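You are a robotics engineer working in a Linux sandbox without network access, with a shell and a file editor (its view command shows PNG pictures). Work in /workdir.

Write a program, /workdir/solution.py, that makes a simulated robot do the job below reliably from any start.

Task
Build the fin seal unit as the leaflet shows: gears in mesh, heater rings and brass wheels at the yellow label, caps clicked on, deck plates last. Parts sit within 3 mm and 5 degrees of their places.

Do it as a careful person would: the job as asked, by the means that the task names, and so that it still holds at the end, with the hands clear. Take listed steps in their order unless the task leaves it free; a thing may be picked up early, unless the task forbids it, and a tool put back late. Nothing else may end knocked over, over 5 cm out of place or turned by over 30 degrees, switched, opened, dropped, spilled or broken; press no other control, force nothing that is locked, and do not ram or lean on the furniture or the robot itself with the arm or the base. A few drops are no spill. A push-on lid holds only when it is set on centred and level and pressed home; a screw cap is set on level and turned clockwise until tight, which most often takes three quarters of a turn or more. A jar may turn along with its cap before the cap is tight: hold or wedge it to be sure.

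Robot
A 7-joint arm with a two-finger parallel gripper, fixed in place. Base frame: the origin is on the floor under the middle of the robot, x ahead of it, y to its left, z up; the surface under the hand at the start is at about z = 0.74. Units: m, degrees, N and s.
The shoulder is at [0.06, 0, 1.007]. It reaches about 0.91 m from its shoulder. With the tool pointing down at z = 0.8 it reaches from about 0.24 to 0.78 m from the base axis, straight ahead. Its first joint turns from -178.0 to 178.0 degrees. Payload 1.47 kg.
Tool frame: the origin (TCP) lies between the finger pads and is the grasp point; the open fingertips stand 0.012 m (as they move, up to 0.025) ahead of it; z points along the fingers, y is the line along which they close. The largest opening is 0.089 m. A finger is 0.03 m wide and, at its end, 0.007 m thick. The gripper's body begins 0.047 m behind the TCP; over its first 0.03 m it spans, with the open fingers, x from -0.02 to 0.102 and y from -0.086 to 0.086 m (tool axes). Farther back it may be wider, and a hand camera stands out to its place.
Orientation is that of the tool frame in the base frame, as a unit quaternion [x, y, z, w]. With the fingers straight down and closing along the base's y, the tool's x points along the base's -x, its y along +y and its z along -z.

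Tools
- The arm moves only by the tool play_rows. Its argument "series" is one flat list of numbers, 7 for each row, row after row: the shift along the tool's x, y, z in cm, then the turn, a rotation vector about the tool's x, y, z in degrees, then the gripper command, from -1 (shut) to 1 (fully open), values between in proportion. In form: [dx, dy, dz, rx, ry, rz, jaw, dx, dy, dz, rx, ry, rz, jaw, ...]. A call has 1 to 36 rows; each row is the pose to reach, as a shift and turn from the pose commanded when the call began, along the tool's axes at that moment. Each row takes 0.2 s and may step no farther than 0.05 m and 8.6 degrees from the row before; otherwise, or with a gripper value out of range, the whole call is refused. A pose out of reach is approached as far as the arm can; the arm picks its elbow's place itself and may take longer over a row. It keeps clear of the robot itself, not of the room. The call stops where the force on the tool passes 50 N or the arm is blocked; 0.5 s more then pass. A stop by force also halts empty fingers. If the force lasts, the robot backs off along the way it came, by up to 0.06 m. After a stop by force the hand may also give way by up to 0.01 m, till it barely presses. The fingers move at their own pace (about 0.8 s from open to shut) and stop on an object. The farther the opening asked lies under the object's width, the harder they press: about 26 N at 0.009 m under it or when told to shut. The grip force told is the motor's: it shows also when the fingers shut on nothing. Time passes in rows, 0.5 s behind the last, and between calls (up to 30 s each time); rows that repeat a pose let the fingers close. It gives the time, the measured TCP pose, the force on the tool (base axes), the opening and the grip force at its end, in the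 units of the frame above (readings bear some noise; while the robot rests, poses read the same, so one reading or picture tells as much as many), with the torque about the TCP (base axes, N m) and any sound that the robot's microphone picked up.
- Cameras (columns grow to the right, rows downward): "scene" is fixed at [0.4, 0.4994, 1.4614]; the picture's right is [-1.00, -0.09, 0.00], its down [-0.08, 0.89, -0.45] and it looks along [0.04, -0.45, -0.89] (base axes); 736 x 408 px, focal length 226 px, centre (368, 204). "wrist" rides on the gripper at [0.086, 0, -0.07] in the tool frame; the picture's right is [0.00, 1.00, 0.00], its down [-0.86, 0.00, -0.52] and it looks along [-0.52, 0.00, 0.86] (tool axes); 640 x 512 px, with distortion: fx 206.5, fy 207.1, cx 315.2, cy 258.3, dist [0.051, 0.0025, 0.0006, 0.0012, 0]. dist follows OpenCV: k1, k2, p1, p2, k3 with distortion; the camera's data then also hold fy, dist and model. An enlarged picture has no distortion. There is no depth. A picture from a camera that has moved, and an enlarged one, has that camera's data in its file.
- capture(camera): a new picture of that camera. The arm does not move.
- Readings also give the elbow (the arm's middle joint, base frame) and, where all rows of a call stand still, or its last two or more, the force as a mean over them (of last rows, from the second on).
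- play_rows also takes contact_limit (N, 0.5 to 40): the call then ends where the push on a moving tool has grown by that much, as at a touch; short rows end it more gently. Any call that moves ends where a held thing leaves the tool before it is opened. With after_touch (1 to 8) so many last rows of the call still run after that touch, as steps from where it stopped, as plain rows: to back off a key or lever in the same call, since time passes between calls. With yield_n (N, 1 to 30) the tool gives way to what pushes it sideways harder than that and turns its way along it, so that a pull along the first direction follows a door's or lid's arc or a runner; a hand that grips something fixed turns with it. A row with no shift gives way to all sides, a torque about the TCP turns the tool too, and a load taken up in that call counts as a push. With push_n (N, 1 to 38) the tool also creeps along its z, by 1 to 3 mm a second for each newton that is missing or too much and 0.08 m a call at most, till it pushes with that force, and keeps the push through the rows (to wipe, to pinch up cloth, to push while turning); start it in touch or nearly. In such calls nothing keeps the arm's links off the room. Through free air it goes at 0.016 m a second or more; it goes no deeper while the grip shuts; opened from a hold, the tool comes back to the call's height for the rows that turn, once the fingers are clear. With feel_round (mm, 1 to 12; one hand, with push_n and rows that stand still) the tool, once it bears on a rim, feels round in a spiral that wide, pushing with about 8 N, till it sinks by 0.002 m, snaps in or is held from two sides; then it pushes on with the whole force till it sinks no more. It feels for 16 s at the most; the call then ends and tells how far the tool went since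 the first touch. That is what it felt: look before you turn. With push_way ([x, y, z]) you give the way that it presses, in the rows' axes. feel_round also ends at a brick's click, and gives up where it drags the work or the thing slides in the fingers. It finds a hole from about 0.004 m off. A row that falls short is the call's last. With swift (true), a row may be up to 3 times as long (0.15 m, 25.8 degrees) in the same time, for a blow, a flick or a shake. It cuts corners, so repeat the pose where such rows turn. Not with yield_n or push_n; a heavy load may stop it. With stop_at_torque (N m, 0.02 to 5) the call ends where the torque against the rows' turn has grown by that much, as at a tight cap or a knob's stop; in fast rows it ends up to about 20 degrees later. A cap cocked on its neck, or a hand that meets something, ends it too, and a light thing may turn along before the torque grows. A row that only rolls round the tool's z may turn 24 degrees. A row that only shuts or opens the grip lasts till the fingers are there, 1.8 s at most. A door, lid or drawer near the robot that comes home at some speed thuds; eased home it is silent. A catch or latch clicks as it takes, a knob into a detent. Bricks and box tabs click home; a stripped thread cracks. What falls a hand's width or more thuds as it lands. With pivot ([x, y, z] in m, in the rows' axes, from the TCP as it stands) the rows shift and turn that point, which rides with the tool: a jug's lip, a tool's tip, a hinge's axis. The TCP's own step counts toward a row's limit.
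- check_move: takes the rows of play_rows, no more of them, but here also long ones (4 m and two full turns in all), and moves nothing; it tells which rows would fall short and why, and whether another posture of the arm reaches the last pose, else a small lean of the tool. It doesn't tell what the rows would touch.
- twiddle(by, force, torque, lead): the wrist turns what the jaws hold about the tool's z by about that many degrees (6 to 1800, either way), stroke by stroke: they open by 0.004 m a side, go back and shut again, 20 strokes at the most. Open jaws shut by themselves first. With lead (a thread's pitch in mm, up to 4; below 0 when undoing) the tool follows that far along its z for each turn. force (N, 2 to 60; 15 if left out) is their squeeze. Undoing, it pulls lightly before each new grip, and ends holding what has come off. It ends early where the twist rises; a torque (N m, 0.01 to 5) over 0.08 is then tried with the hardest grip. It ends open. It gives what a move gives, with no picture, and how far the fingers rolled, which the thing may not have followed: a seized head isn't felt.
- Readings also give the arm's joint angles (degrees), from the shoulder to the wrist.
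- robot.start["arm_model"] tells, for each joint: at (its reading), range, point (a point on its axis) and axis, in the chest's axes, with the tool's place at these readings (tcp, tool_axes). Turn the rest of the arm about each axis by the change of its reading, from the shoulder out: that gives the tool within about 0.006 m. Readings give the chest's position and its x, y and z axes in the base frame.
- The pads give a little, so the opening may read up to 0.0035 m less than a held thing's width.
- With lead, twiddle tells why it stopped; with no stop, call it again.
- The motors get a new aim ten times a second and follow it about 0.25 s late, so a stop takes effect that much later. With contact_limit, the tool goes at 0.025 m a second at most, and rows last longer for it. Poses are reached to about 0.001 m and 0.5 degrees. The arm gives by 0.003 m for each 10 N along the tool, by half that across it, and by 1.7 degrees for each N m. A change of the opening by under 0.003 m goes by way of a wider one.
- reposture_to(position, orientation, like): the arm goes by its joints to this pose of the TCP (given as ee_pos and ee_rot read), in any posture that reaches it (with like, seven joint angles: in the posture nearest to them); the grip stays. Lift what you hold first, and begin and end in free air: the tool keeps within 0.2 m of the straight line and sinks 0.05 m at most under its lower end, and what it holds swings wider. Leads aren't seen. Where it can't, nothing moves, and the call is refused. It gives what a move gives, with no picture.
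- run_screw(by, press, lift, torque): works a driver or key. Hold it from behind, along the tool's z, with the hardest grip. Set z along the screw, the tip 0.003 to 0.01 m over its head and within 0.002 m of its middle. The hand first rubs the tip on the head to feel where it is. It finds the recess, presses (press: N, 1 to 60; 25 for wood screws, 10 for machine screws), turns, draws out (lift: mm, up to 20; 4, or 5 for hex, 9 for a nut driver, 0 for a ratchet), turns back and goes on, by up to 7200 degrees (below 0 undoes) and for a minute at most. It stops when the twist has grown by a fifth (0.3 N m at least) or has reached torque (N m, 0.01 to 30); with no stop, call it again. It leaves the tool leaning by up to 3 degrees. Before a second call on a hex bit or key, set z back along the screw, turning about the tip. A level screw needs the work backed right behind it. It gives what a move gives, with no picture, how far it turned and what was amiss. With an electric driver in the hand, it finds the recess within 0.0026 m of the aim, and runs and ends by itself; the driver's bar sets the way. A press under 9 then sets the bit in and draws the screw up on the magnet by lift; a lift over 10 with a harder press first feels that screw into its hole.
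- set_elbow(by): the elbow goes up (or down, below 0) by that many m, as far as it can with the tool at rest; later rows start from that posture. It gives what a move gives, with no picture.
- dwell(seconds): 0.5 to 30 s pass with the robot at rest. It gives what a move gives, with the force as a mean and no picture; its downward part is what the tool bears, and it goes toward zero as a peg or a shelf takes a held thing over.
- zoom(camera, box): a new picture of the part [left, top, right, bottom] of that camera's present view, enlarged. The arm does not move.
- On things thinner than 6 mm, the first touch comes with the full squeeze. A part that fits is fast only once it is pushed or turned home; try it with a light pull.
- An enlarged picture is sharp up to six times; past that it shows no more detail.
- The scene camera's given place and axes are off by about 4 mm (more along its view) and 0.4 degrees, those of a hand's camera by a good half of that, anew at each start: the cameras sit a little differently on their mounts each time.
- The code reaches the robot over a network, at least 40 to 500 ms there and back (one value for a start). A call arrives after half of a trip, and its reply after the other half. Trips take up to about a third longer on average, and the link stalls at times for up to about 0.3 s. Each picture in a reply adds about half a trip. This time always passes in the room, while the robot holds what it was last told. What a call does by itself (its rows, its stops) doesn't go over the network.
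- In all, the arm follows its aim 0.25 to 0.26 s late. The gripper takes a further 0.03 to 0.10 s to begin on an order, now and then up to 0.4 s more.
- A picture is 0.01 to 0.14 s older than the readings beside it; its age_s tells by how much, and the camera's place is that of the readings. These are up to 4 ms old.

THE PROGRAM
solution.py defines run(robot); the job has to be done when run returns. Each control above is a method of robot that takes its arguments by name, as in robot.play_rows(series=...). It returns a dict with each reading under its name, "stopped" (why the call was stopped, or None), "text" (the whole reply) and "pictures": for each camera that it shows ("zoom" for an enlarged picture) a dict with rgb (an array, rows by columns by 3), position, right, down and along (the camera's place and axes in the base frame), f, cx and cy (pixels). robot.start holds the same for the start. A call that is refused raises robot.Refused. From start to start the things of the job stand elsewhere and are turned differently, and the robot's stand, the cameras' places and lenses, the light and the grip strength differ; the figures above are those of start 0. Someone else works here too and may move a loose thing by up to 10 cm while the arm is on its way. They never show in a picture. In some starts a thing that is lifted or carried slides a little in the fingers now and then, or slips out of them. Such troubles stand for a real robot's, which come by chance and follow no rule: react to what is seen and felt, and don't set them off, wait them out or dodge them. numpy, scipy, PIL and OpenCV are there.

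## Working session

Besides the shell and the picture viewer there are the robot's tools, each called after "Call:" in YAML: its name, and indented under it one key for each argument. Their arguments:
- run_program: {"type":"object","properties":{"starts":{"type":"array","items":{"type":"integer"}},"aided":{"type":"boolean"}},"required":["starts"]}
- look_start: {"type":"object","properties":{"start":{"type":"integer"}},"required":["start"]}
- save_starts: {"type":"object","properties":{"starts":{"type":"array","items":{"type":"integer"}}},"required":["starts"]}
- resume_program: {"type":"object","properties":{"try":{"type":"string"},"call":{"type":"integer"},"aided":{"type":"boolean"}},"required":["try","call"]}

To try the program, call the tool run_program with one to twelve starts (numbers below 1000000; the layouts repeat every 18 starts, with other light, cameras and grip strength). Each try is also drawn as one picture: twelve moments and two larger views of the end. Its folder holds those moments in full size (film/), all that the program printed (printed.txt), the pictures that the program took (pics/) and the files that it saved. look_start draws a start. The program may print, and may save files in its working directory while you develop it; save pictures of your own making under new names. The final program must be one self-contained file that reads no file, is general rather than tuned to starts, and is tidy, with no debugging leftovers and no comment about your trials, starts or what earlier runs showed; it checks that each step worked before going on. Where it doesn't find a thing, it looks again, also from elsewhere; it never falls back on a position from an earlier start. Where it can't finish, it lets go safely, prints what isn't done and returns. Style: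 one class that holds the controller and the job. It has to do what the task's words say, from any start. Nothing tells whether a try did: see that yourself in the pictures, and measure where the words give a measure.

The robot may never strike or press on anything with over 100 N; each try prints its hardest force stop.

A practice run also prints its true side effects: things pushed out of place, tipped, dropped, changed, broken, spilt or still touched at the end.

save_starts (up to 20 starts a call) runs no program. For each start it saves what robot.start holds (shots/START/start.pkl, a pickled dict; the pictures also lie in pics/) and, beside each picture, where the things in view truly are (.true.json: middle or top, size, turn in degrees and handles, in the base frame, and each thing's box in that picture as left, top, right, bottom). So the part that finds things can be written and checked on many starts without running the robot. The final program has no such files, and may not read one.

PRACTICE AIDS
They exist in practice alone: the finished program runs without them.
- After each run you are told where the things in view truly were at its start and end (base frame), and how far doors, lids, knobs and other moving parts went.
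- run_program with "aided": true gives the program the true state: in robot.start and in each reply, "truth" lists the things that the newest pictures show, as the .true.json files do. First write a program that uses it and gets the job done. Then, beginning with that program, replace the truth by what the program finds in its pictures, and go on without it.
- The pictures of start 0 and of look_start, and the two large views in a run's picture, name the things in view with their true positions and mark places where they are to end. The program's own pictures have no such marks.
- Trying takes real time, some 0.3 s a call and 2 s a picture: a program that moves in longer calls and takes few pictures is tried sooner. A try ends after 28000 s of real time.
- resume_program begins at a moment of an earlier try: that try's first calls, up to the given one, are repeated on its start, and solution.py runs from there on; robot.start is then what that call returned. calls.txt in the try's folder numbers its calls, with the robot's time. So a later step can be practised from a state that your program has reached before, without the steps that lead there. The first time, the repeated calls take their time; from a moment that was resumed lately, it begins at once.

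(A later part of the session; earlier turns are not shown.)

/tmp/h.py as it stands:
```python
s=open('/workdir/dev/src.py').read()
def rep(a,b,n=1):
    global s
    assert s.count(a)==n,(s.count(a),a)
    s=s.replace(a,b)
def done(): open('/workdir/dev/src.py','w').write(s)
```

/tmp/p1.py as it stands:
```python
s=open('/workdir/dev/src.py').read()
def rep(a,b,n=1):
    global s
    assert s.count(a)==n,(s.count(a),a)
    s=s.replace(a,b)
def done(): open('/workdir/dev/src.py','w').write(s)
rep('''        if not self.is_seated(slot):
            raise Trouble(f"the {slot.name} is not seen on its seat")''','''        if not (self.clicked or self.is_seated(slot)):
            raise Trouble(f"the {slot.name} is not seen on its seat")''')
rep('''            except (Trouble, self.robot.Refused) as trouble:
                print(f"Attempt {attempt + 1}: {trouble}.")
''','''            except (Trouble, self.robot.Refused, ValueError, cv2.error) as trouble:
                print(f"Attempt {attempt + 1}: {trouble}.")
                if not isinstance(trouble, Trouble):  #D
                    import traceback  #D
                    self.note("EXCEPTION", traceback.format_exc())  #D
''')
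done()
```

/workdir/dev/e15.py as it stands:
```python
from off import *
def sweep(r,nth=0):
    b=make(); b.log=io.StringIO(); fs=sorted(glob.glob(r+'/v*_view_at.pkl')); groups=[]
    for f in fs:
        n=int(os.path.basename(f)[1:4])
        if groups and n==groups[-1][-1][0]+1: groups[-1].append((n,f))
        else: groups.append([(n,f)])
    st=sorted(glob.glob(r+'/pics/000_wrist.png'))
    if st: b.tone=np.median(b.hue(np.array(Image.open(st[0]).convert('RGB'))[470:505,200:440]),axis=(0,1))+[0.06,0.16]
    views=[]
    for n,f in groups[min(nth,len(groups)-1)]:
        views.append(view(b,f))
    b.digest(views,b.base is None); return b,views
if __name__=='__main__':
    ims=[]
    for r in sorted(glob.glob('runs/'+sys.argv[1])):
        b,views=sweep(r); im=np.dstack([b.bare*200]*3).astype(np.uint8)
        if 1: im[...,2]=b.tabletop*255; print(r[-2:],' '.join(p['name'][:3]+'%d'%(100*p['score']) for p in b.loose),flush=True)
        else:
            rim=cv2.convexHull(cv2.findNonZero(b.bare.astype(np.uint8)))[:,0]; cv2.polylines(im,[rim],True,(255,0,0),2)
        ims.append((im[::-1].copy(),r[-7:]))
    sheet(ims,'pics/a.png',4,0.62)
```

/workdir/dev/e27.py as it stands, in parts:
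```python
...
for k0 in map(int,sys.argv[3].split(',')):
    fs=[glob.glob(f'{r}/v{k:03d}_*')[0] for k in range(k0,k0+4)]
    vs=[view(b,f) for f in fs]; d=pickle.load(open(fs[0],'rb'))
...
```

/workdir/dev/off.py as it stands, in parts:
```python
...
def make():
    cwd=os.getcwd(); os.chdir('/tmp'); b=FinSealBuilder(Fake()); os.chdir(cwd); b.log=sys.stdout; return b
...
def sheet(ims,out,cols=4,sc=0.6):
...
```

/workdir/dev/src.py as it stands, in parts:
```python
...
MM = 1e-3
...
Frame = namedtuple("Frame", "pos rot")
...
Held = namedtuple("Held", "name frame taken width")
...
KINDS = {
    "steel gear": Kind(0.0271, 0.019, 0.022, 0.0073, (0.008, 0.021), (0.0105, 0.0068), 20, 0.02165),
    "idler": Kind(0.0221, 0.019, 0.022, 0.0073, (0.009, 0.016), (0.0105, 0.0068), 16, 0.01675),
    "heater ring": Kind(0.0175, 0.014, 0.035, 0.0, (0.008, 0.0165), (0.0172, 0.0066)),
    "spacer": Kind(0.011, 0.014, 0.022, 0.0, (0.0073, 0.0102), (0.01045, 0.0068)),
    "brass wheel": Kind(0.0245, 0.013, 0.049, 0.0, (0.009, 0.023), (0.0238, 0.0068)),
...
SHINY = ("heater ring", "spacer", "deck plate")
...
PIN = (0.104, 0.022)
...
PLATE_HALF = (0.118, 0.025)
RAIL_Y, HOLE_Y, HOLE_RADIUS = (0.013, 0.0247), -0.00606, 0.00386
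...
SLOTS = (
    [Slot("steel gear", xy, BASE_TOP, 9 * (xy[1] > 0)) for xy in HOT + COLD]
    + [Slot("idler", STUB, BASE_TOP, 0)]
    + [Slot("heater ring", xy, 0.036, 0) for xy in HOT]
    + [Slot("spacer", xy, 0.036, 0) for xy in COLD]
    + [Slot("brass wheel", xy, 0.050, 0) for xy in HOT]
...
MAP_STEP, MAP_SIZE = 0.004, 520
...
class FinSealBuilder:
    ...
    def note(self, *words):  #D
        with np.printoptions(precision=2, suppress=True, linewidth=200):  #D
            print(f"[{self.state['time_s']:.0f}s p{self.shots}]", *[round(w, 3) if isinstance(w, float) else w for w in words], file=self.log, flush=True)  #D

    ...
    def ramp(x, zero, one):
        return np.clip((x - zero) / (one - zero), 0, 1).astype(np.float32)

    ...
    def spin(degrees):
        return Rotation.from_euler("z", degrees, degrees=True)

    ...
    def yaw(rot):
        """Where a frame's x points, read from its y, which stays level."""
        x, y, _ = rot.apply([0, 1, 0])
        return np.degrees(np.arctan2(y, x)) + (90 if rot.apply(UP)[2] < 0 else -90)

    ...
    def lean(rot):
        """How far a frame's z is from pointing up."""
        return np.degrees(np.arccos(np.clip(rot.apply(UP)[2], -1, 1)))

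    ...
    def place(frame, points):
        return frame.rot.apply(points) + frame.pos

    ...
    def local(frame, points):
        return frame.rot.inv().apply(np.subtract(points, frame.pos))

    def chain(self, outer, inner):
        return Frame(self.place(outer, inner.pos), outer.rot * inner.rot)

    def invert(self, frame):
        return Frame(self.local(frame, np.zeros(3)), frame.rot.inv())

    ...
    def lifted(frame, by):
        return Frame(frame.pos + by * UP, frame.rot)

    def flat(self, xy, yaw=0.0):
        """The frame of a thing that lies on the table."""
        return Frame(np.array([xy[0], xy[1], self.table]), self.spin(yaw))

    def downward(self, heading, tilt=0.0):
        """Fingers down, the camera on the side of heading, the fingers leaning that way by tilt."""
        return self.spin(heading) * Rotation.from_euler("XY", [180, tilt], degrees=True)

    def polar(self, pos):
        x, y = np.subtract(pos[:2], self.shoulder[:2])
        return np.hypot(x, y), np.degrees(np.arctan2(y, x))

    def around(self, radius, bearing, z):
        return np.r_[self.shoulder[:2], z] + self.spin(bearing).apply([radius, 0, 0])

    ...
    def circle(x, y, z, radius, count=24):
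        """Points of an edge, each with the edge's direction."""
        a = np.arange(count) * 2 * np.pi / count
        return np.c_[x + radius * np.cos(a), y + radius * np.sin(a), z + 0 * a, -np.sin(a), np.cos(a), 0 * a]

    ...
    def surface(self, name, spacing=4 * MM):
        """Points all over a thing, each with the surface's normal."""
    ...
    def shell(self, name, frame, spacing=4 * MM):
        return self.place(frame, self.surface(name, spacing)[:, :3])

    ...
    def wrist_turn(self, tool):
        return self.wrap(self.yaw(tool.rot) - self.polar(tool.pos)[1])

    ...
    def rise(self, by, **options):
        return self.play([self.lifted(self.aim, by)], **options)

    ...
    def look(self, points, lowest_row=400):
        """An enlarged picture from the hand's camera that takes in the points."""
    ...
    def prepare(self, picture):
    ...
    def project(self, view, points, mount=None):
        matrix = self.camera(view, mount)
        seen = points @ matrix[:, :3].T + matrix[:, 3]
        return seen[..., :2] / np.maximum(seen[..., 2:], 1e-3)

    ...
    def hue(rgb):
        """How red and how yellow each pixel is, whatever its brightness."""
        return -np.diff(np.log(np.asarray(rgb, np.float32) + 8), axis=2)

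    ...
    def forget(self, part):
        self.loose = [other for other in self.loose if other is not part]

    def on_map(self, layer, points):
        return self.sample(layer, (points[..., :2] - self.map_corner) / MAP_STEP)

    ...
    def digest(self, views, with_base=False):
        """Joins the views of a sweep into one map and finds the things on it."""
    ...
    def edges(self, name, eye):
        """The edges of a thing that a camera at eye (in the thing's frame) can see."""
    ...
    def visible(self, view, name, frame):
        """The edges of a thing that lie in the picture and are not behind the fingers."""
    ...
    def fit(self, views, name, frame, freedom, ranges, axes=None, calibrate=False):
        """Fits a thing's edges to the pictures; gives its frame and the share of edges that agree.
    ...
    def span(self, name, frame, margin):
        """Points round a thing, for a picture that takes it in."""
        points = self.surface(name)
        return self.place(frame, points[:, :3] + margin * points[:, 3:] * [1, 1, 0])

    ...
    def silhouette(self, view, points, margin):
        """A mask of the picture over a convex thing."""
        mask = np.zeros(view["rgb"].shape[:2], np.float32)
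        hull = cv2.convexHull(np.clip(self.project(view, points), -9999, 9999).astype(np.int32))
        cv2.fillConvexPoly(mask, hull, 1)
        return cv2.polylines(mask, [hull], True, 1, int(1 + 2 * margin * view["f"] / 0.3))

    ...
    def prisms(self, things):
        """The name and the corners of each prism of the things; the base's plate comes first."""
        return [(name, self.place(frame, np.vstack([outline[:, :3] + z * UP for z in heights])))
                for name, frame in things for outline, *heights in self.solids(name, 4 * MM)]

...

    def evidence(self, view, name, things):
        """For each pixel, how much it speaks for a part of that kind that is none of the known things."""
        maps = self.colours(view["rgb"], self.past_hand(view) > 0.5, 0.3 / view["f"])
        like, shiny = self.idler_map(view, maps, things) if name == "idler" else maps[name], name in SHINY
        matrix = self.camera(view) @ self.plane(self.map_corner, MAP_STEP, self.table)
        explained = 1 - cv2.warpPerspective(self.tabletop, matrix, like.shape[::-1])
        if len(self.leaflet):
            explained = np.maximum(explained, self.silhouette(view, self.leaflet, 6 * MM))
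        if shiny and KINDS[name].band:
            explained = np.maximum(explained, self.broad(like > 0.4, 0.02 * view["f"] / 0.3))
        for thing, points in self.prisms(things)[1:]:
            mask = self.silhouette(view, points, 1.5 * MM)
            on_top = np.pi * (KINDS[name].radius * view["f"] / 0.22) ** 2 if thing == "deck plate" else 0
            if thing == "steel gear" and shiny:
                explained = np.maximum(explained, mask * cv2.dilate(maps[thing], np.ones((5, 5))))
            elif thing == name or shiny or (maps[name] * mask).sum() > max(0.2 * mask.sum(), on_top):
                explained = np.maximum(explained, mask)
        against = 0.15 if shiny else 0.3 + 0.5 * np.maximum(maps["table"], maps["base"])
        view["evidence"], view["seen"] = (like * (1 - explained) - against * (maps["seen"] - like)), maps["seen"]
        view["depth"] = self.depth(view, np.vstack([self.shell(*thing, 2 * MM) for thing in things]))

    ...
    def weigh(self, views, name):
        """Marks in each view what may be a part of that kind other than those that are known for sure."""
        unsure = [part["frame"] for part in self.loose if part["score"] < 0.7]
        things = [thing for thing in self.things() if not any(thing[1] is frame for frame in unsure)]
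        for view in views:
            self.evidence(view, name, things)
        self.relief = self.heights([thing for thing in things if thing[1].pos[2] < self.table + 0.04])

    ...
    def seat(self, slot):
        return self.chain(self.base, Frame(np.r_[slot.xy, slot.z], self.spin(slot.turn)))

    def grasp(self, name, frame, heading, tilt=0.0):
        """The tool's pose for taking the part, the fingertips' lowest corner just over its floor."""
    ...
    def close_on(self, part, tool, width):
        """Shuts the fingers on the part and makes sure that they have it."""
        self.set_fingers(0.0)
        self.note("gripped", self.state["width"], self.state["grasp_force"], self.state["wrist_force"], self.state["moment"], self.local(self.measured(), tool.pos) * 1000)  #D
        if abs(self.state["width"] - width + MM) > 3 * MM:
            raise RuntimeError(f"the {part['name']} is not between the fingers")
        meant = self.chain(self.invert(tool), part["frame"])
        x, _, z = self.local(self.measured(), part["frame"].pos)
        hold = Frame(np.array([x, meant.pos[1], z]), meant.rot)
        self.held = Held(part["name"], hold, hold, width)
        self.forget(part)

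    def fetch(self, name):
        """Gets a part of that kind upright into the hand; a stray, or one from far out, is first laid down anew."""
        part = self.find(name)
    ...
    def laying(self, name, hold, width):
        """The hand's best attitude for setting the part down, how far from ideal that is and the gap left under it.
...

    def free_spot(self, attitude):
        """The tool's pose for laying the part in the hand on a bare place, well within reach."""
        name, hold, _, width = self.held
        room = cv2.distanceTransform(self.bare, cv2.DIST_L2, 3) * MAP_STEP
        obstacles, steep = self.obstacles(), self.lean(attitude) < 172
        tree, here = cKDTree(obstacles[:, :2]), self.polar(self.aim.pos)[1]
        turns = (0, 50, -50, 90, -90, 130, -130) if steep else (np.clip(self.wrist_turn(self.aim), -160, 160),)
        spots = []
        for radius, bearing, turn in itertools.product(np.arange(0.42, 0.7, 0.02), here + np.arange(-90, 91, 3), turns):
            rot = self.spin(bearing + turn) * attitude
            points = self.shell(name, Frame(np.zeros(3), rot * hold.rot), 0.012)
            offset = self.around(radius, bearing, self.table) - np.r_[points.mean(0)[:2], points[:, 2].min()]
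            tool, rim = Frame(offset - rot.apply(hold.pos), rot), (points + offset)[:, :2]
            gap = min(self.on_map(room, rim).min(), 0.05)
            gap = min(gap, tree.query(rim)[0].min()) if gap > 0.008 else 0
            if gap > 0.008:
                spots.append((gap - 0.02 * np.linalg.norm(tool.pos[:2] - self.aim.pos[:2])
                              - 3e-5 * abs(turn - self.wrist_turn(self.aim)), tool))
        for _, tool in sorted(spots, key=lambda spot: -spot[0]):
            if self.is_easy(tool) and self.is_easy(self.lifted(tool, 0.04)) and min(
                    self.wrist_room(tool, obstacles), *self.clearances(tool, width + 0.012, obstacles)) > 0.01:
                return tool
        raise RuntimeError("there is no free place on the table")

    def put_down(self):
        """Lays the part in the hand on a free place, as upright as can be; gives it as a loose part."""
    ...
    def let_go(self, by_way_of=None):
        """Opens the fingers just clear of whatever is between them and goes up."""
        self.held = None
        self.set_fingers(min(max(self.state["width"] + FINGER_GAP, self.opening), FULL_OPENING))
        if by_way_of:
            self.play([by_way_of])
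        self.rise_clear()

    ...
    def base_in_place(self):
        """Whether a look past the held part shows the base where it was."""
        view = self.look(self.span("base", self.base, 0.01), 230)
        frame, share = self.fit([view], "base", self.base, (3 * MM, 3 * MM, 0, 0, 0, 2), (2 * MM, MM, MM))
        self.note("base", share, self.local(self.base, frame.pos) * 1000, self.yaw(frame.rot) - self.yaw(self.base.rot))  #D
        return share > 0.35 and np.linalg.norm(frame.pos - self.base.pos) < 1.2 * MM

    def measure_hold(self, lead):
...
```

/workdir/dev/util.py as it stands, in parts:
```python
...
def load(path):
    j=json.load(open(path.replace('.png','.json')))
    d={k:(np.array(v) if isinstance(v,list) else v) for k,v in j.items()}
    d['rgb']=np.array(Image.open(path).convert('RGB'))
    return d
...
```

```bash
cd /workdir; cat dev/off.py; ls runs/035_start121/pics | grep png | head -20 | tr '\n' ' '; cat runs/035_start121/pics/597_zoom.json | tr -d ' \n' | cut -c1-900; echo; grep -n reposture runs/035_start121/calls.txt | tr '\n' ' '; cat dev/sh.py
```

```text
import sys,glob,pickle,time,json,os,io; sys.path.insert(0,'/workdir/dev')
from src import *
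import src
from PIL import Image
class Fake:
    def __init__(s): s.start=pickle.load(open('/workdir/shots/0/start.pkl','rb'))
def make():
    cwd=os.getcwd(); os.chdir('/tmp'); b=FinSealBuilder(Fake()); os.chdir(cwd); b.log=sys.stdout; return b
def view(b,f):
    d=pickle.load(open(f,'rb')); b.mount=d['mount'].copy(); b.table=d['table']; b.base=d['base'] and Frame(*d['base'])
    b.state=dict(b.state,ee_pos=d['tool'][0],ee_rot=d['tool'][1].as_quat(),width=d['width'])
    b.held=d.get("held") and Held(d["held"][0],Frame(*d["held"][1]),Frame(*d["held"][1]),KINDS[d["held"][0]].grip); b.done=[SLOTS[i] for i in d.get("done",[])]
    v=b.prepare(d['picture']); v['raw']=d['picture']['rgb']; return v
def draw(b,v,name,frame,gain=1):
    im=np.clip(v['raw'].astype(float)*gain,0,255).astype(np.uint8).copy(); e=b.visible(v,name,frame)
    for u in b.project(v,b.place(frame,e[:,:3])): cv2.circle(im,(int(round(u[0])),int(round(u[1]))),1,(0,255,0),-1)
    return im
def sheet(ims,out,cols=4,sc=0.6):
    w,h=int(640*sc),int(512*sc); rows=(len(ims)+cols-1)//cols; S=np.zeros((h*rows,w*cols,3),np.uint8)
    for i,im in enumerate(ims):
        t=None
        if isinstance(im,tuple): im,t=im
        k=min(w/im.shape[1],h/im.shape[0]); im=cv2.resize(im,None,fx=k,fy=k,interpolation=cv2.INTER_AREA)[:h,:w].copy()
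        if t: cv2.putText(im,str(t),(3,13),0,0.45,(255,255,0),1)
        S[(i//cols)*h:(i//cols)*h+im.shape[0],(i%cols)*w:(i%cols)*w+im.shape[1]]=im
    Image.fromarray(S).save(out)
000_scene.png 000_wrist.png 003_zoom.png 005_zoom.png 007_zoom.png 010_zoom.png 012_zoom.png 014_zoom.png 017_zoom.png 020_zoom.png 022_zoom.png 025_zoom.png 027_zoom.png 030_zoom.png 033_zoom.png 037_zoom.png 044_zoom.png 047_zoom.png 057_zoom.png 060_zoom.png {"position":[0.4972,0.0535,1.0577],"right":[0.7715,0.6362,0.0078],"down":[0.5402,-0.6614,0.5203],"along":[0.3361,-0.3972,-0.854],"f":490.8,"cx":325.6,"cy":378.1,"age_s":0.098}

1:1 5.2 s reposture_to 3:3 7.4 s reposture_to 5:5 9.5 s reposture_to 7:7 11.7 s reposture_to 9:9 13.9 s reposture_to 11:11 16.1 s reposture_to 13:13 20.4 s reposture_to 187:187 347.3 s reposture_to 439:439 762.2 s reposture_to 552:552 993.8 s reposture_to 554:554 995.9 s reposture_to from off import *
run,tag=sys.argv[1:3]; cols=int(sys.argv[3]) if len(sys.argv)>3 else 5; sc=float(sys.argv[4]) if len(sys.argv)>4 else 0.5
fs=[]
for t in tag.split(','):
    if t[0].isdigit():
        a,_,b=t.partition('-'); fs+=[f for k in range(int(a),int(b or a)+1) for f in glob.glob(f'runs/{run}/v{k:03d}_*.pkl')]
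    else: fs+=sorted(glob.glob(f'runs/{run}/v*_{t}.pkl'))
sheet([(pickle.load(open(f,'rb'))['picture']['rgb'],os.path.basename(f)[:-4]) for f in fs],'pics/a.png',cols,sc)
```

```bash
cd /workdir; cat > dev/e28.py <<'E'
from off import *
r='runs/035_start121'
b=make(); b.tone=np.median(b.hue(np.array(Image.open(r+'/pics/000_wrist.png').convert('RGB'))[470:505,200:440]),axis=(0,1))+[0.06,0.16]
def pv(n):
    p=json.load(open(f'{r}/pics/{n:03d}_zoom.json')); p['rgb']=np.array(Image.open(f'{r}/pics/{n:03d}_zoom.png').convert('RGB'))
    A=np.array([p['right'],p['down'],p['along']]); rot=Rotation.from_matrix(A.T@b.eye_axes)
    b.state=dict(b.state,ee_pos=np.array(p['position'])-rot.apply(b.eye),ee_rot=rot.as_quat(),width=0.0888)
    v=b.prepare(p); v['raw']=p['rgb']; return v
vs=[pv(n) for n in (3,5,7,10,12,14,17)]
b.digest(vs,True)
bare=np.dstack([b.bare*200]*3).astype(np.uint8); bare[...,2]=b.tabletop*255
sheet([bare[::-1][60:460,260:].copy()]+[pv(n)['raw'] for n in (591,593,595,597)],'pics/a.png',3,0.7)
pickle.dump((b.bare,b.tabletop,tuple(b.base),b.leaflet,[dict(p,frame=tuple(p['frame'])) for p in b.loose]),open('/tmp/s121.pkl','wb'))
b.loose=[]; b.done=list(SLOTS[:-1])
fr=b.flat((0.576,-0.05),-90)
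for turn in (0,180):
    tool=b.grasp('deck plate',fr,-90+turn); b.aim=b.lifted(tool,0.13); hold=b.chain(b.invert(tool),fr); b.held=Held('deck plate',hold,hold,0.012)
    att,miss,gap=b.laying('deck plate',hold,0.012)
    try: print(b.wrist_turn(tool),b.lean(att),b.free_spot(att).pos)
    except RuntimeError as e: print(b.wrist_turn(tool),e)
E
cd dev; cd ..; PYTHONPATH=dev python3 dev/e28.py | cut -c1-300
```

```text
Traceback (most recent call last):
  File "/workdir/dev/e28.py", line 1, in <module>
    from off import *
  File "/workdir/dev/off.py", line 2, in <module>
    from src import *
  File "/workdir/dev/src.py", line 6, in <module>
    import cv2
ModuleNotFoundError: No module named 'cv2'
```

View /workdir/pics/a.png

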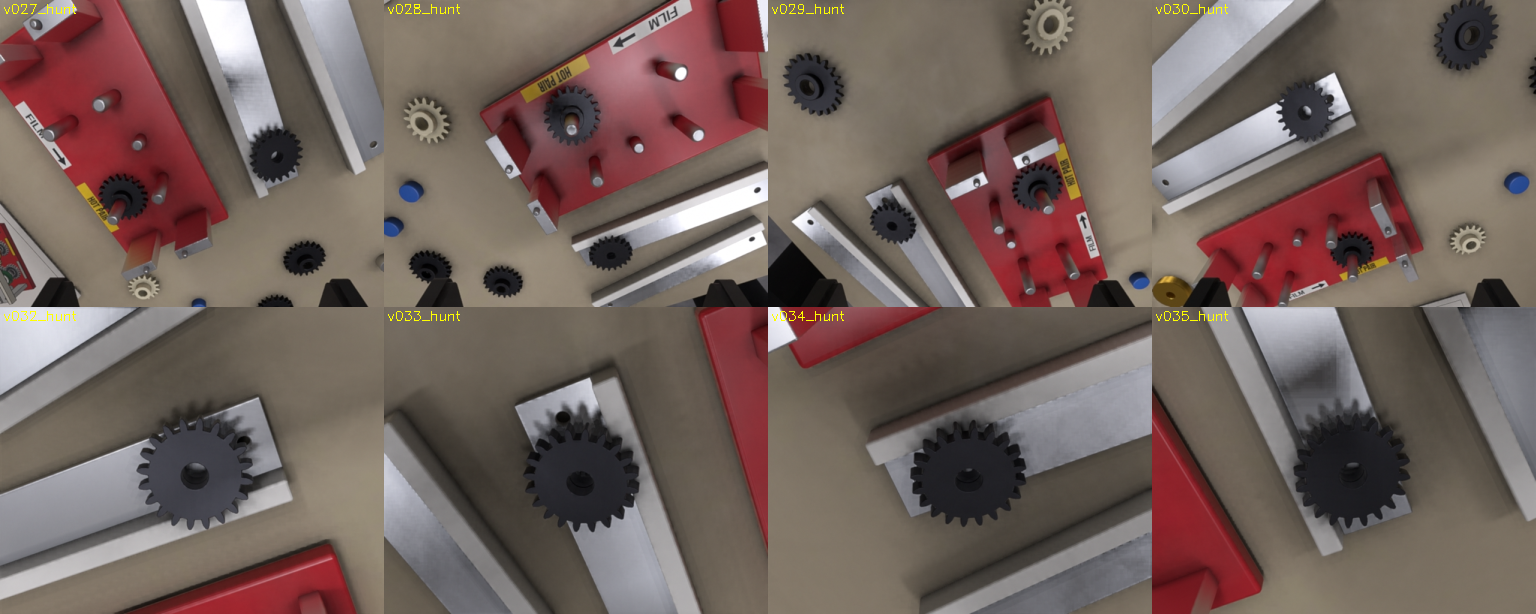

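```bash
cd /workdir; python3 dev/e28.py | cut -c1-300
```

```text
[0s p0] base 0.764 [696.2 -76.1 740. ] [0.   0.73]
[0s p0] leaflet [796.2  83.9] [ 792.2 -328.1] [ 1.   -0.01  0.  ]
[0s p0] map [('deck ', 0.93, 577, -52), ('deck ', 0.89, 492, -13), ('steel', 1.0, 507, 171), ('steel', 1.0, 473, 300), ('steel', 1.0, 620, 170), ('steel', 1.0, 607, 298), ('brass', 1.0, 610, -371), ('brass', 0.98, 519, -412), ('green', 0.98, 643, -287), ('green', 0.97, 504, -228), ('idler', 0.96, 67
-84.66791194472084 there is no free place on the table
95.33208805527914 there is no free place on the table
```

View /workdir/pics/a.png

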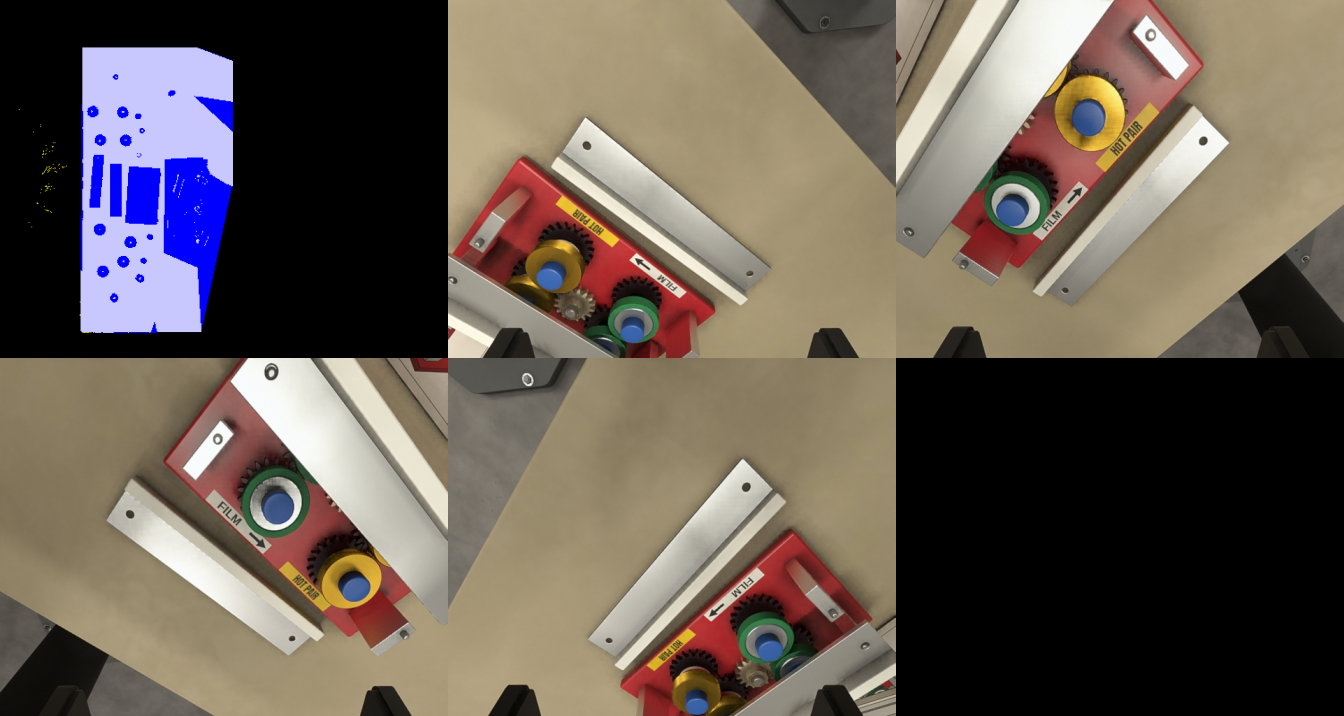

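```bash
cd /workdir; cp dev/src.py dev/src_v11.py; cat > dev/sh3.py <<'E'
from off import *
run=sys.argv[1]; a,b_=map(int,sys.argv[2].split(':')); cols=int(sys.argv[3]); sc=float(sys.argv[4])
fs=sorted(glob.glob(f'runs/{run}/pics/*_zoom.png')); print(len(fs)); fs=fs[a:b_ or None]
sheet([(np.array(Image.open(f).convert('RGB')),os.path.basename(f)[:3]) for f in fs],'pics/a.png',cols,sc)
E
python3 dev/sh3.py 035_start120 -30:0 6 0.4
```

```text
150
```

View /workdir/pics/a.png

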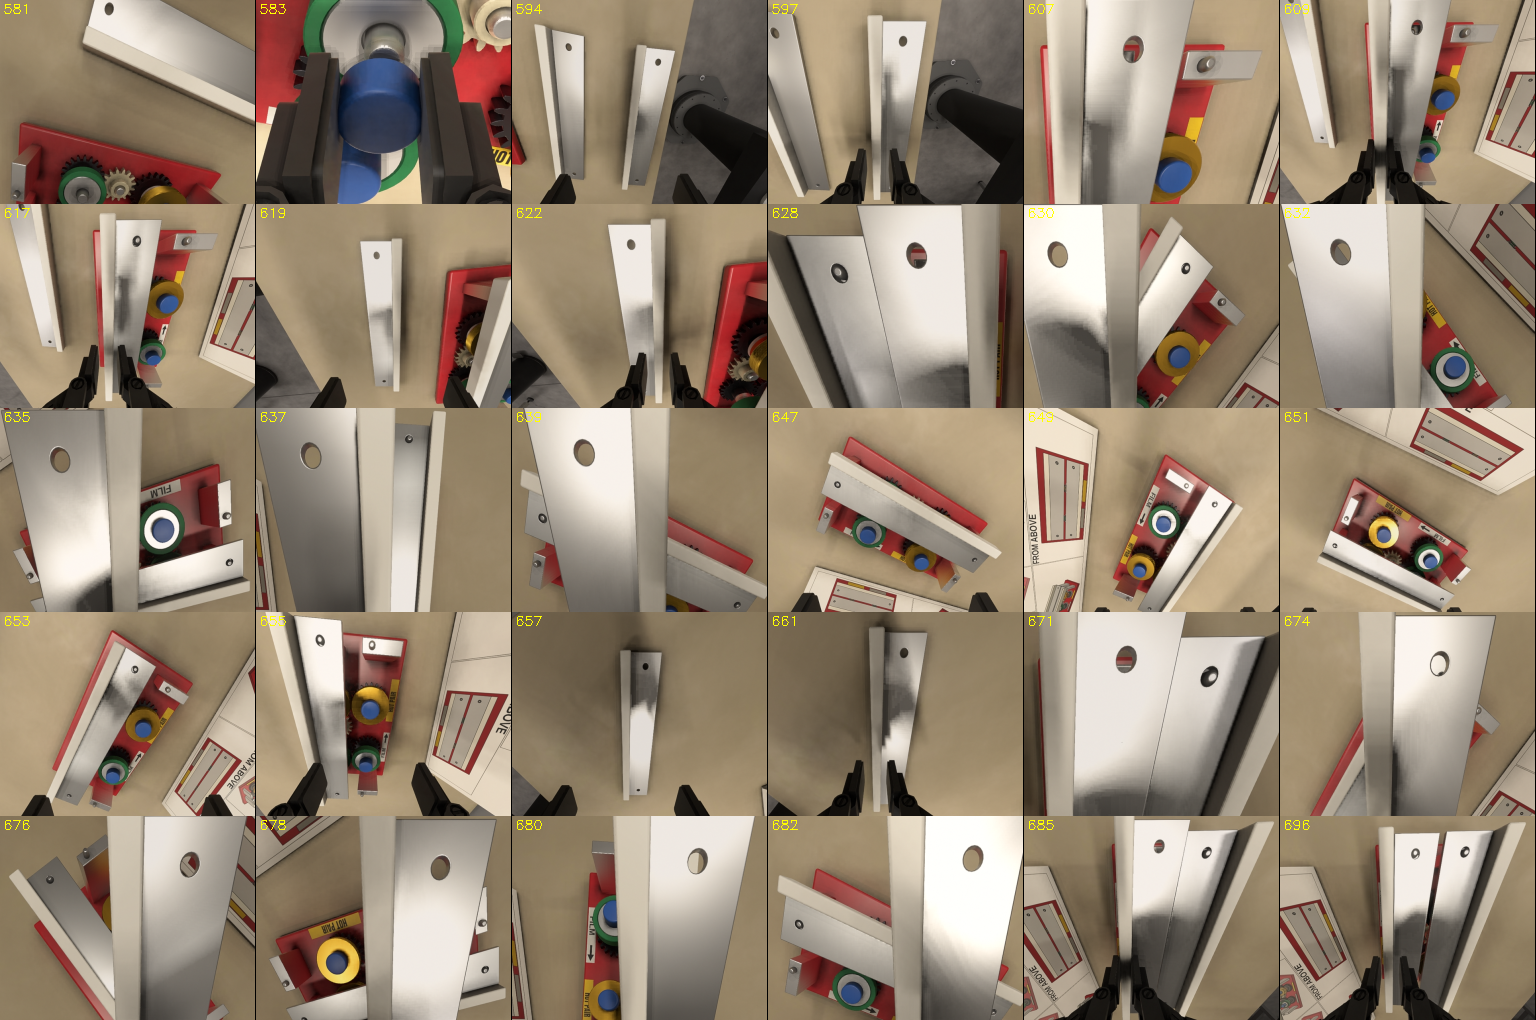

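```bash
cd /workdir; cat /tmp/h.py - > /tmp/p1.py <<'E'
rep('''        """Whether a look past the held part shows the base where it was."""
        view = self.look(self.span("base", self.base, 0.01), 230)
        frame, share = self.fit([view], "base", self.base, (3 * MM, 3 * MM, 0, 0, 0, 2), (2 * MM, MM, MM))
        self.note("base", share, self.local(self.base, frame.pos) * 1000, self.yaw(frame.rot) - self.yaw(self.base.rot))  #D
        return share > 0.35 and np.linalg.norm(frame.pos - self.base.pos) < 1.2 * MM
''','''        """Whether a look past the held part shows the base, or the deck plate that hides it, where it was."""
        view = self.look(self.span("base", self.base, 0.01), 230)
        deck = [(slot.name, self.seat(slot), 0.5, 2 * MM) for slot in self.done if slot.name == "deck plate"]
        for name, known, least_share, play in [("base", self.base, 0.35, 1.2 * MM)] + deck:
            frame, share = self.fit([view], name, known, (3 * MM, 3 * MM, 0, 0, 0, 2), (2 * MM, MM, MM))
            self.note("in place", name, share, self.local(known, frame.pos) * 1000, self.yaw(frame.rot) - self.yaw(known.rot))  #D
            if share > least_share and np.linalg.norm(frame.pos - known.pos) < play:
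                return True
        return False
''')
rep('''        self.held = Held(part["name"], hold, hold, width)
        self.forget(part)
''','''        self.held = Held(part["name"], hold, hold, width)
        self.forget(part)
        cleared = (self.span(part["name"], part["frame"], 0.012)[:, :2] - self.map_corner) / MAP_STEP
        cv2.fillConvexPoly(self.bare, cv2.convexHull(cleared.astype(np.int32)), 1)
''')
a=s.index('    def free_spot('); b=s.index('        for _, tool in sorted(spots')
s=s[:a]+'''    def free_spot(self, attitude):
        """The tool's pose for laying the part in the hand well within reach, best where the table was seen bare."""
        name, hold, _, width = self.held
        bare, inland = (cv2.distanceTransform(np.uint8(layer), cv2.DIST_L2, 3) * MAP_STEP
                        for layer in (self.bare, self.tabletop))
        obstacles, here, now = self.obstacles(), self.polar(self.aim.pos)[1], self.wrist_turn(self.aim)
        tree, turns, spots = cKDTree(obstacles[:, :2]), (np.clip(now, -160, 160), 0, 50, -50, 90, -90, 130, -130), []
        for radius, bearing, turn in itertools.product(np.arange(0.42, 0.7, 0.02), here + np.arange(-90, 91, 3), turns):
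            rot = self.spin(bearing + turn) * attitude
            points = self.shell(name, Frame(np.zeros(3), rot * hold.rot), 0.012)
            offset = self.around(radius, bearing, self.table) - np.r_[points.mean(0)[:2], points[:, 2].min()]
            tool, rim = Frame(offset - rot.apply(hold.pos), rot), (points + offset)[:, :2]
            gap = tree.query(rim)[0].min() if self.on_map(inland, rim).min() > 0.015 else 0
            if gap > 0.008:
                spots.append((min(gap, self.on_map(bare, rim).min(), 0.05) + 0.3 * min(gap, 0.05)
                              - 0.02 * np.linalg.norm(tool.pos[:2] - self.aim.pos[:2]) - 6e-5 * abs(turn - now), tool))
'''+s[b:]
done()
E
python3 /tmp/p1.py
cat > dev/e29.py <<'E'
from off import *
b=make(); bare,b.tabletop,base,b.leaflet,loose=pickle.load(open('/tmp/s121.pkl','rb')); b.base=Frame(*base); loose=[dict(p,frame=Frame(*p['frame'])) for p in loose]
b.log=io.StringIO(); rng=np.random.default_rng(int(sys.argv[1]))
for k in range(14):
    n=[0,4,5,7,9,13,17,18][k%8]; name=SLOTS[n].name; b.done=list(SLOTS[:n]); need={s.name for s in SLOTS[n:]}
    b.loose=[p for p in loose if p['name'] in need]; b.bare=bare.copy()
    att=b.attitudes[int(rng.integers(len(b.attitudes)))] if k>1 else b.attitudes[[0,22][k]]
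    hold=Frame(np.array([0,0,0.025]),att.inv()); b.held=Held(name,hold,hold,KINDS[name].grip)
    hold=Frame(att.inv().apply([0,0,-0.03]),att.inv()); b.held=Held(name,hold,hold,KINDS[name].grip)
    b.aim=Frame(np.array([0.6,-0.05,0.88]),b.downward(80)); t=time.time()
    e=np.round((b.downward(0).inv()*att).as_euler('XYZ',degrees=True)[:2])
    try: tool=b.free_spot(att); print(name,e,np.round(tool.pos*1000),round(b.wrist_turn(tool)),round(time.time()-t,1))
    except RuntimeError as x: print(name,e,x,round(time.time()-t,1))
E
nproc; for i in 1 2 3; do python3 dev/e29.py $i > /tmp/o$i.txt & done; wait; cat /tmp/o[123].txt;  python3 dev/e28.py | tail -2
```

```text
2
steel gear [-30. -45.] [502. 407. 770.] 85 1.1
idler [-30.  65.] [522. 383. 770.] 85 0.8
heater ring [ -0. -30.] [522. 383. 770.] 85 0.7
spacer [-0. 30.] [ 517. -324.  770.] 85 0.8
brass wheel [15. 45.] [502. 407. 770.] 85 0.9
cap [30. -5.] [ 517. -324.  770.] 85 1.0
deck plate [-30.   5.] [575. 388. 770.] 130 2.2
deck plate [-25.  55.] [623. 372. 770.] -50 2.6
steel gear [20. 35.] [502. 407. 770.] 85 0.9
idler [ 30. -10.] [522. 383. 770.] 130 0.8
heater ring [-15. -20.] [ 517. -324.  770.] 85 0.8
spacer [-10. -40.] [541. 359. 770.] 85 0.8
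brass wheel [ 25. -15.] [522. 384. 770.] 130 1.0
cap [-5. 10.] [ 517. -324.  770.] 85 0.8
steel gear [-30. -45.] [502. 407. 770.] 85 1.1
idler [-30.  65.] [522. 383. 770.] 85 1.0
heater ring [20. 55.] [522. 383. 770.] 85 0.7
spacer [-15.   0.] [ 551. -310.  770.] 90 0.7
brass wheel [-25.   0.] [502. 406. 770.] 50 0.9
cap [-15.  55.] [ 517. -324.  770.] 85 0.9
deck plate [-5. -5.] [575. 388. 770.] 130 2.3
deck plate [20. 20.] [608. 401. 770.] 0 2.2
steel gear [-5. 50.] [502. 407. 770.] 85 1.0
idler [-25. -25.] [522. 383. 770.] 85 0.8
heater ring [-10.  -5.] [ 517. -324.  770.] 85 0.9
spacer [ 5. 45.] [ 517. -324.  770.] 85 0.7
brass wheel [20. 20.] [502. 407. 770.] 85 0.9
cap [15.  5.] [ 517. -324.  770.] 85 0.8
steel gear [-30. -45.] [502. 407. 770.] 85 0.8
idler [-30.  65.] [522. 383. 770.] 85 0.8
heater ring [20. 15.] [ 517. -324.  770.] 85 0.9
spacer [-25. -35.] [541. 359. 770.] 85 0.7
brass wheel [-20. -10.] [502. 407. 770.] 85 1.2
cap [-15. -40.] [ 517. -324.  770.] 85 0.7
deck plate [-20.  -5.] [575. 388. 770.] 130 2.3
deck plate [20.  0.] [623. 372. 770.] -50 2.4
steel gear [ 25. -15.] [502. 408. 770.] 130 0.9
idler [ 5. 20.] [522. 383. 770.] 85 0.9
heater ring [-30.  10.] [ 518. -324.  770.] 130 0.8
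spacer [-25. -20.] [ 551. -310.  770.] 85 0.7
brass wheel [-10. -10.] [502. 407. 770.] 85 0.8
cap [-5. 25.] [ 517. -324.  770.] 85 0.7
-84.66791194472084 180.0 [0.62898927 0.38967979 0.77351812]
95.33208805527914 180.0 [0.62898927 0.38967979 0.77351812]
```

```bash
cd /workdir; cat /tmp/h.py - > /tmp/p2.py <<'E'
rep('''        if self.held:
            self.put_down()
        self.let_go()
        bearing''','''        if self.held and attempt < 2:
            self.put_down()
        elif self.held:
            self.rise(self.table - self.aim.pos[2], contact_limit=4)
        self.let_go()
        bearing''')
done()
E
python3 /tmp/p2.py; ls runs | cut -c1-3 | uniq -c | tr '\n' ' '; cat > dev/e30.py <<'E'
from off import *
b=make()
for r in sorted(glob.glob('runs/01[4-9]*')):
    fs=sorted(glob.glob(r+'/v*_base_in_place.pkl'))
    for f in fs[-2:]:
        try: v=view(b,f)
        except Exception as e: continue
        if len(b.done)<17: continue
        b.look=lambda *a:v; b.log=io.StringIO(); ok=b.base_in_place(); L=b.log.getvalue()
        b.base=Frame(b.base.pos+b.base.rot.apply([0.02,0.004,0]),b.base.rot); 
        print(r[5:],len(b.done),ok,b.base_in_place(),L.replace('\n',' ').replace('[0s p0] in place',''))
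E
python3 dev/e30.py | cut -c1-170
```

```text
      1 002       1 003       1 004       1 005       1 006       1 007       9 008       9 009       1 010       2 011       8 012      12 014       1 015      12 016       1 017       6 018       1 019       6 020      12 021       6 022      12 023      12 024       6 025      12 026       4 027       3 028       2 029       1 030       1 031       4 032       6 033       4 034      12 035 016_start54 17 True False  base 0.6 [ 0.42 -0.39  0.  ] 0.01 
016_start54 18 True False  base 0.793 [-0.    0.08  0.  ] 0.028 
016_start55 17 True False  base 0.452 [ 0.24 -0.71  0.  ] 0.098 
016_start55 18 True True  base 1.0 [-0.06 -0.05  0.  ] -0.055 
016_start56 17 True False  base 0.571 [-0.5   0.75  0.  ] 0.538 
016_start56 18 True False  base 1.0 [ 0.   -0.18  0.  ] 0.201 
016_start57 17 True False  base 0.575 [-0.13 -0.09  0.  ] -0.017 
016_start57 18 True False  base 0.552 [0.   0.05 0.  ] -0.044 
016_start58 17 True False  base 0.553 [ 0.09 -0.15  0.  ] 0.096 
016_start58 18 True False  base 1.0 [0.   0.08 0.  ] 0.004 
016_start59 17 True False  base 0.595 [ 0. -0.  0.] -0.039 
016_start59 18 True False  base 1.0 [-0.13 -0.52  0.  ] 0.083 
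016_start60 17 True False  base 0.545 [-0.22 -0.24  0.  ] 0.08 
016_start60 18 True False  base 1.0 [0.   0.01 0.  ] -0.18 
016_start61 17 True False  base 0.569 [-0.26 -0.45  0.  ] 0.02 
016_start61 18 True False  base 0.969 [ 0.47 -0.17  0.  ] 0.015 
016_start63 17 True False  base 0.417 [0.27 0.48 0.  ] -0.19 
016_start63 18 True False  base 1.0 [-0.    0.12  0.  ] 0.024 
016_start64 17 True False  base 0.6 [ 0.01 -0.42  0.  ] 0.062 
016_start64 18 True False  base 0.625 [-0.82 -0.13  0.  ] 0.01 
016_start65 17 True False  base 0.573 [-0.24  0.6   0.  ] 0.559 
016_start65 18 True False  base 1.0 [-0.    0.26  0.  ] 0.139 
018_start1012 17 True False  base 0.635 [-0.24 -0.42  0.  ] 0.133 
018_start1012 18 True False  base 1.0 [ 0.   -0.56  0.  ] 0.007 
018_start1014 17 True False  base 0.387 [0.1  0.72 0.  ] 0.492 
018_start1014 18 True True  base 1.0 [-0.61  0.27  0.  ] 0.048 
018_start1016 17 True False  base 0.473 [0.6  0.25 0.  ] -0.544 
```

```bash
cd /workdir; cat > dev/e30.py <<'E'
from off import *
b=make()
for r in sorted(glob.glob('runs/01[4-9]*'))+sorted(glob.glob('runs/033*')):
    for f in sorted(glob.glob(r+'/v*_base_in_place.pkl'))[-1:]:
        try: v=view(b,f)
        except Exception as e: continue
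        if len(b.done)<18: continue
        k=b.seat(b.done[-1]); out=[]
        for sh in ([0,0,0],[0.02,0.004,0],[0.02,0,0]):
            kk=Frame(k.pos+k.rot.apply(sh),k.rot)
            fr,share=b.fit([v],'deck plate',kk,(3*MM,3*MM,0,0,0,2),(2*MM,MM,MM)); out+=[round(share,2),round(1000*float(np.linalg.norm(fr.pos-kk.pos)),1)]
        print(r[5:],out)
E
python3 dev/e30.py | cut -c1-170; python3 dev/sh.py 034_start1050 18-21,27-30,33-36 4 0.6
```

```text
016_start54 [0.51, 0.7, 0.49, 1.1, 0.33, 0.0]
016_start55 [0.66, 0.9, 0.26, 2.0, 0.34, 1.1]
016_start56 [0.63, 1.0, 0.34, 0.8, 0.4, 0.4]
016_start57 [0.49, 0.7, 0.44, 1.0, 0.29, 0.8]
016_start58 [0.69, 0.8, 0.26, 0.5, 0.35, 1.1]
016_start59 [0.64, 1.2, 0.0, 0.0, 0.51, 0.7]
016_start60 [0.7, 0.4, 0.23, 0.9, 0.39, 0.6]
016_start61 [0.58, 1.2, 0.03, 1.0, 0.32, 0.6]
016_start63 [0.56, 0.7, 0.04, 0.6, 0.33, 0.5]
016_start64 [0.53, 1.3, 0.0, 0.0, 0.29, 0.3]
016_start65 [0.61, 0.7, 0.42, 0.3, 0.44, 0.3]
018_start1012 [0.61, 1.1, 0.28, 0.9, 0.3, 0.9]
018_start1014 [0.67, 1.2, 0.27, 1.9, 0.28, 0.0]
033_start1043 [0.46, 0.7, 0.31, 0.7, 0.24, 0.2]
033_start1045 [0.69, 1.2, 0.19, 1.5, 0.34, 0.1]
033_start1047 [0.54, 0.3, 0.46, 0.3, 0.28, 0.0]
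033_start1048 [0.66, 1.0, 0.26, 1.2, 0.32, 1.5]
```

View /workdir/pics/a.png

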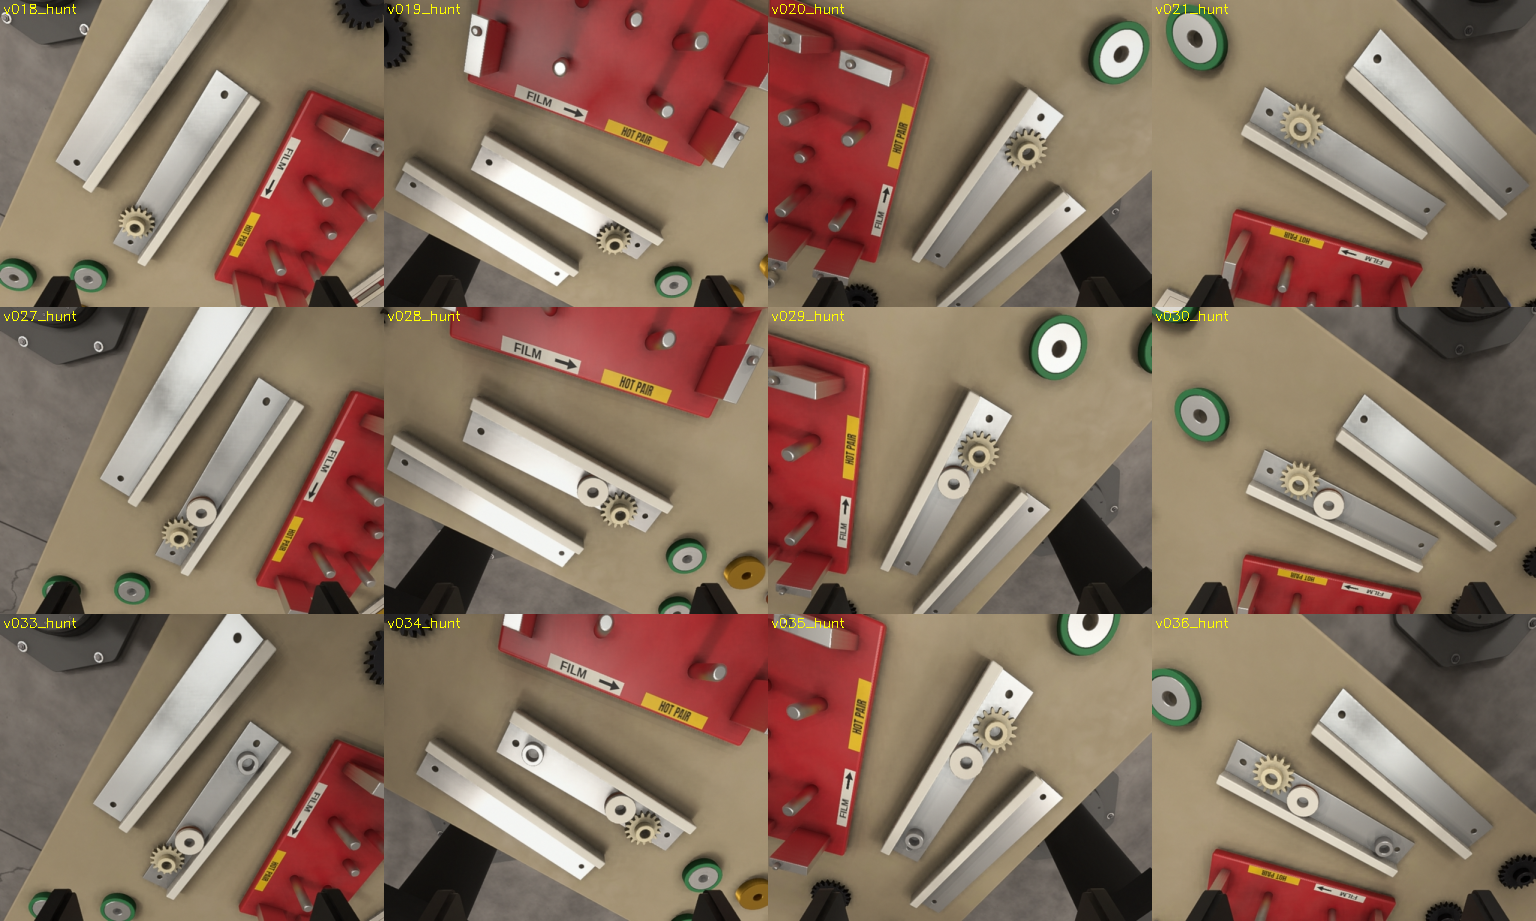

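```bash
cd /workdir; cat /tmp/h.py - > /tmp/p3.py <<'E'
rep('self.seat(slot), 0.5, 2 * MM) for slot','self.seat(slot), 0.45, 2 * MM) for slot')
rep('''        turned = [Frame(self.base.pos, self.spin(t)''','''        views = [view for view in views if len(self.visible(view, "base", self.base)) > 20]
        turned = [Frame(self.base.pos, self.spin(t)''')
rep('''    def idler_map(self, view, maps, things):
        """The idler has the table's colour: it shows against the base, and elsewhere by its many edges."""
''','''    def load_on(self, view, plate):
        """A mask over what lies on a deck plate, whose own edges run along it but for its ends and holes."""
        way = np.diff(self.project(view, self.place(plate, [[-0.1, 0, 0.01], [0.1, 0, 0.01]])), axis=0)[0]
        x, y = way / np.linalg.norm(way)
        across, total = (np.sqrt(np.maximum(view["slopes"] @ np.float32(weights), 0))
                         for weights in ((x * x, 2 * x * y, y * y), (1, 0, 1)))
        points, floor = self.surface("deck plate")[:, :3], KINDS["deck plate"].floor
        foreign = self.ramp(across - 0.3 * total, 0.008, 0.02) * self.silhouette(view, self.place(plate, points), MM)
        for side in (-1, 1):
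            for own in (points[side * points[:, 0] > PLATE_HALF[0] - MM],
                        self.circle(side * PIN[0], HOLE_Y, floor, HOLE_RADIUS)[:, :3]):
                foreign *= 1 - self.silhouette(view, self.place(plate, own), 3 * MM)
        return self.ramp(cv2.GaussianBlur(foreign, (0, 0), 4 * MM * view["f"] / 0.3), 0.03, 0.1)

    def idler_map(self, view, maps, things, loads):
        """The idler has the table's colour: it shows against the base or a plate, and elsewhere by its many edges."""
''')
rep('''        return np.maximum(rough, tan * self.silhouette(view, prisms[0][1], 0))''','''        return np.maximum(rough, tan * np.maximum(self.silhouette(view, prisms[0][1], 0), loads))''')
rep('''        like, shiny = self.idler_map(view, maps, things) if name == "idler" else maps[name], name in SHINY
''','''        loads = np.max([0 * maps["seen"]] + [self.load_on(view, frame) for thing, frame in things
                                             if thing == "deck plate" != name], axis=0)
        like, shiny = self.idler_map(view, maps, things, loads) if name == "idler" else maps[name], name in SHINY
''')
rep('''        against = 0.15 if shiny''','''        explained *= 1 - loads
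        against = 0.15 if shiny''')
done()
E
python3 /tmp/p3.py; cat > dev/e31.py <<'E'
from e15 import *
ims=[]
for spec in sys.argv[1:]:
    r,name,k0=spec.split(':'); r='runs/'+r; name=name.replace('_',' '); k0=int(k0); b,_=sweep(r)
    fs=[glob.glob(f'{r}/v{k:03d}_*')[0] for k in range(k0,k0+4)]
    vs=[view(b,f) for f in fs]; d=pickle.load(open(fs[0],'rb'))
    b.loose=[dict(p,frame=Frame(*p['frame'])) for p in d['loose']]; b.weigh(vs,name)
    for v in vs:
        im=v['raw'].astype(float)*0.7; e=np.clip(v['evidence'],0,1)[...,None]; ims.append((im*(1-0.6*e)+0.6*e*[0,255,0]).astype(np.uint8))
sheet(ims,'pics/a.png',4,0.5)
E
python3 dev/e31.py 034_start1050:idler:18 034_start1050:spacer:33 034_start1049:heater_ring:32 034_start1051:spacer:32 034_start1052:heater_ring:30
```

```text
(no output)
```

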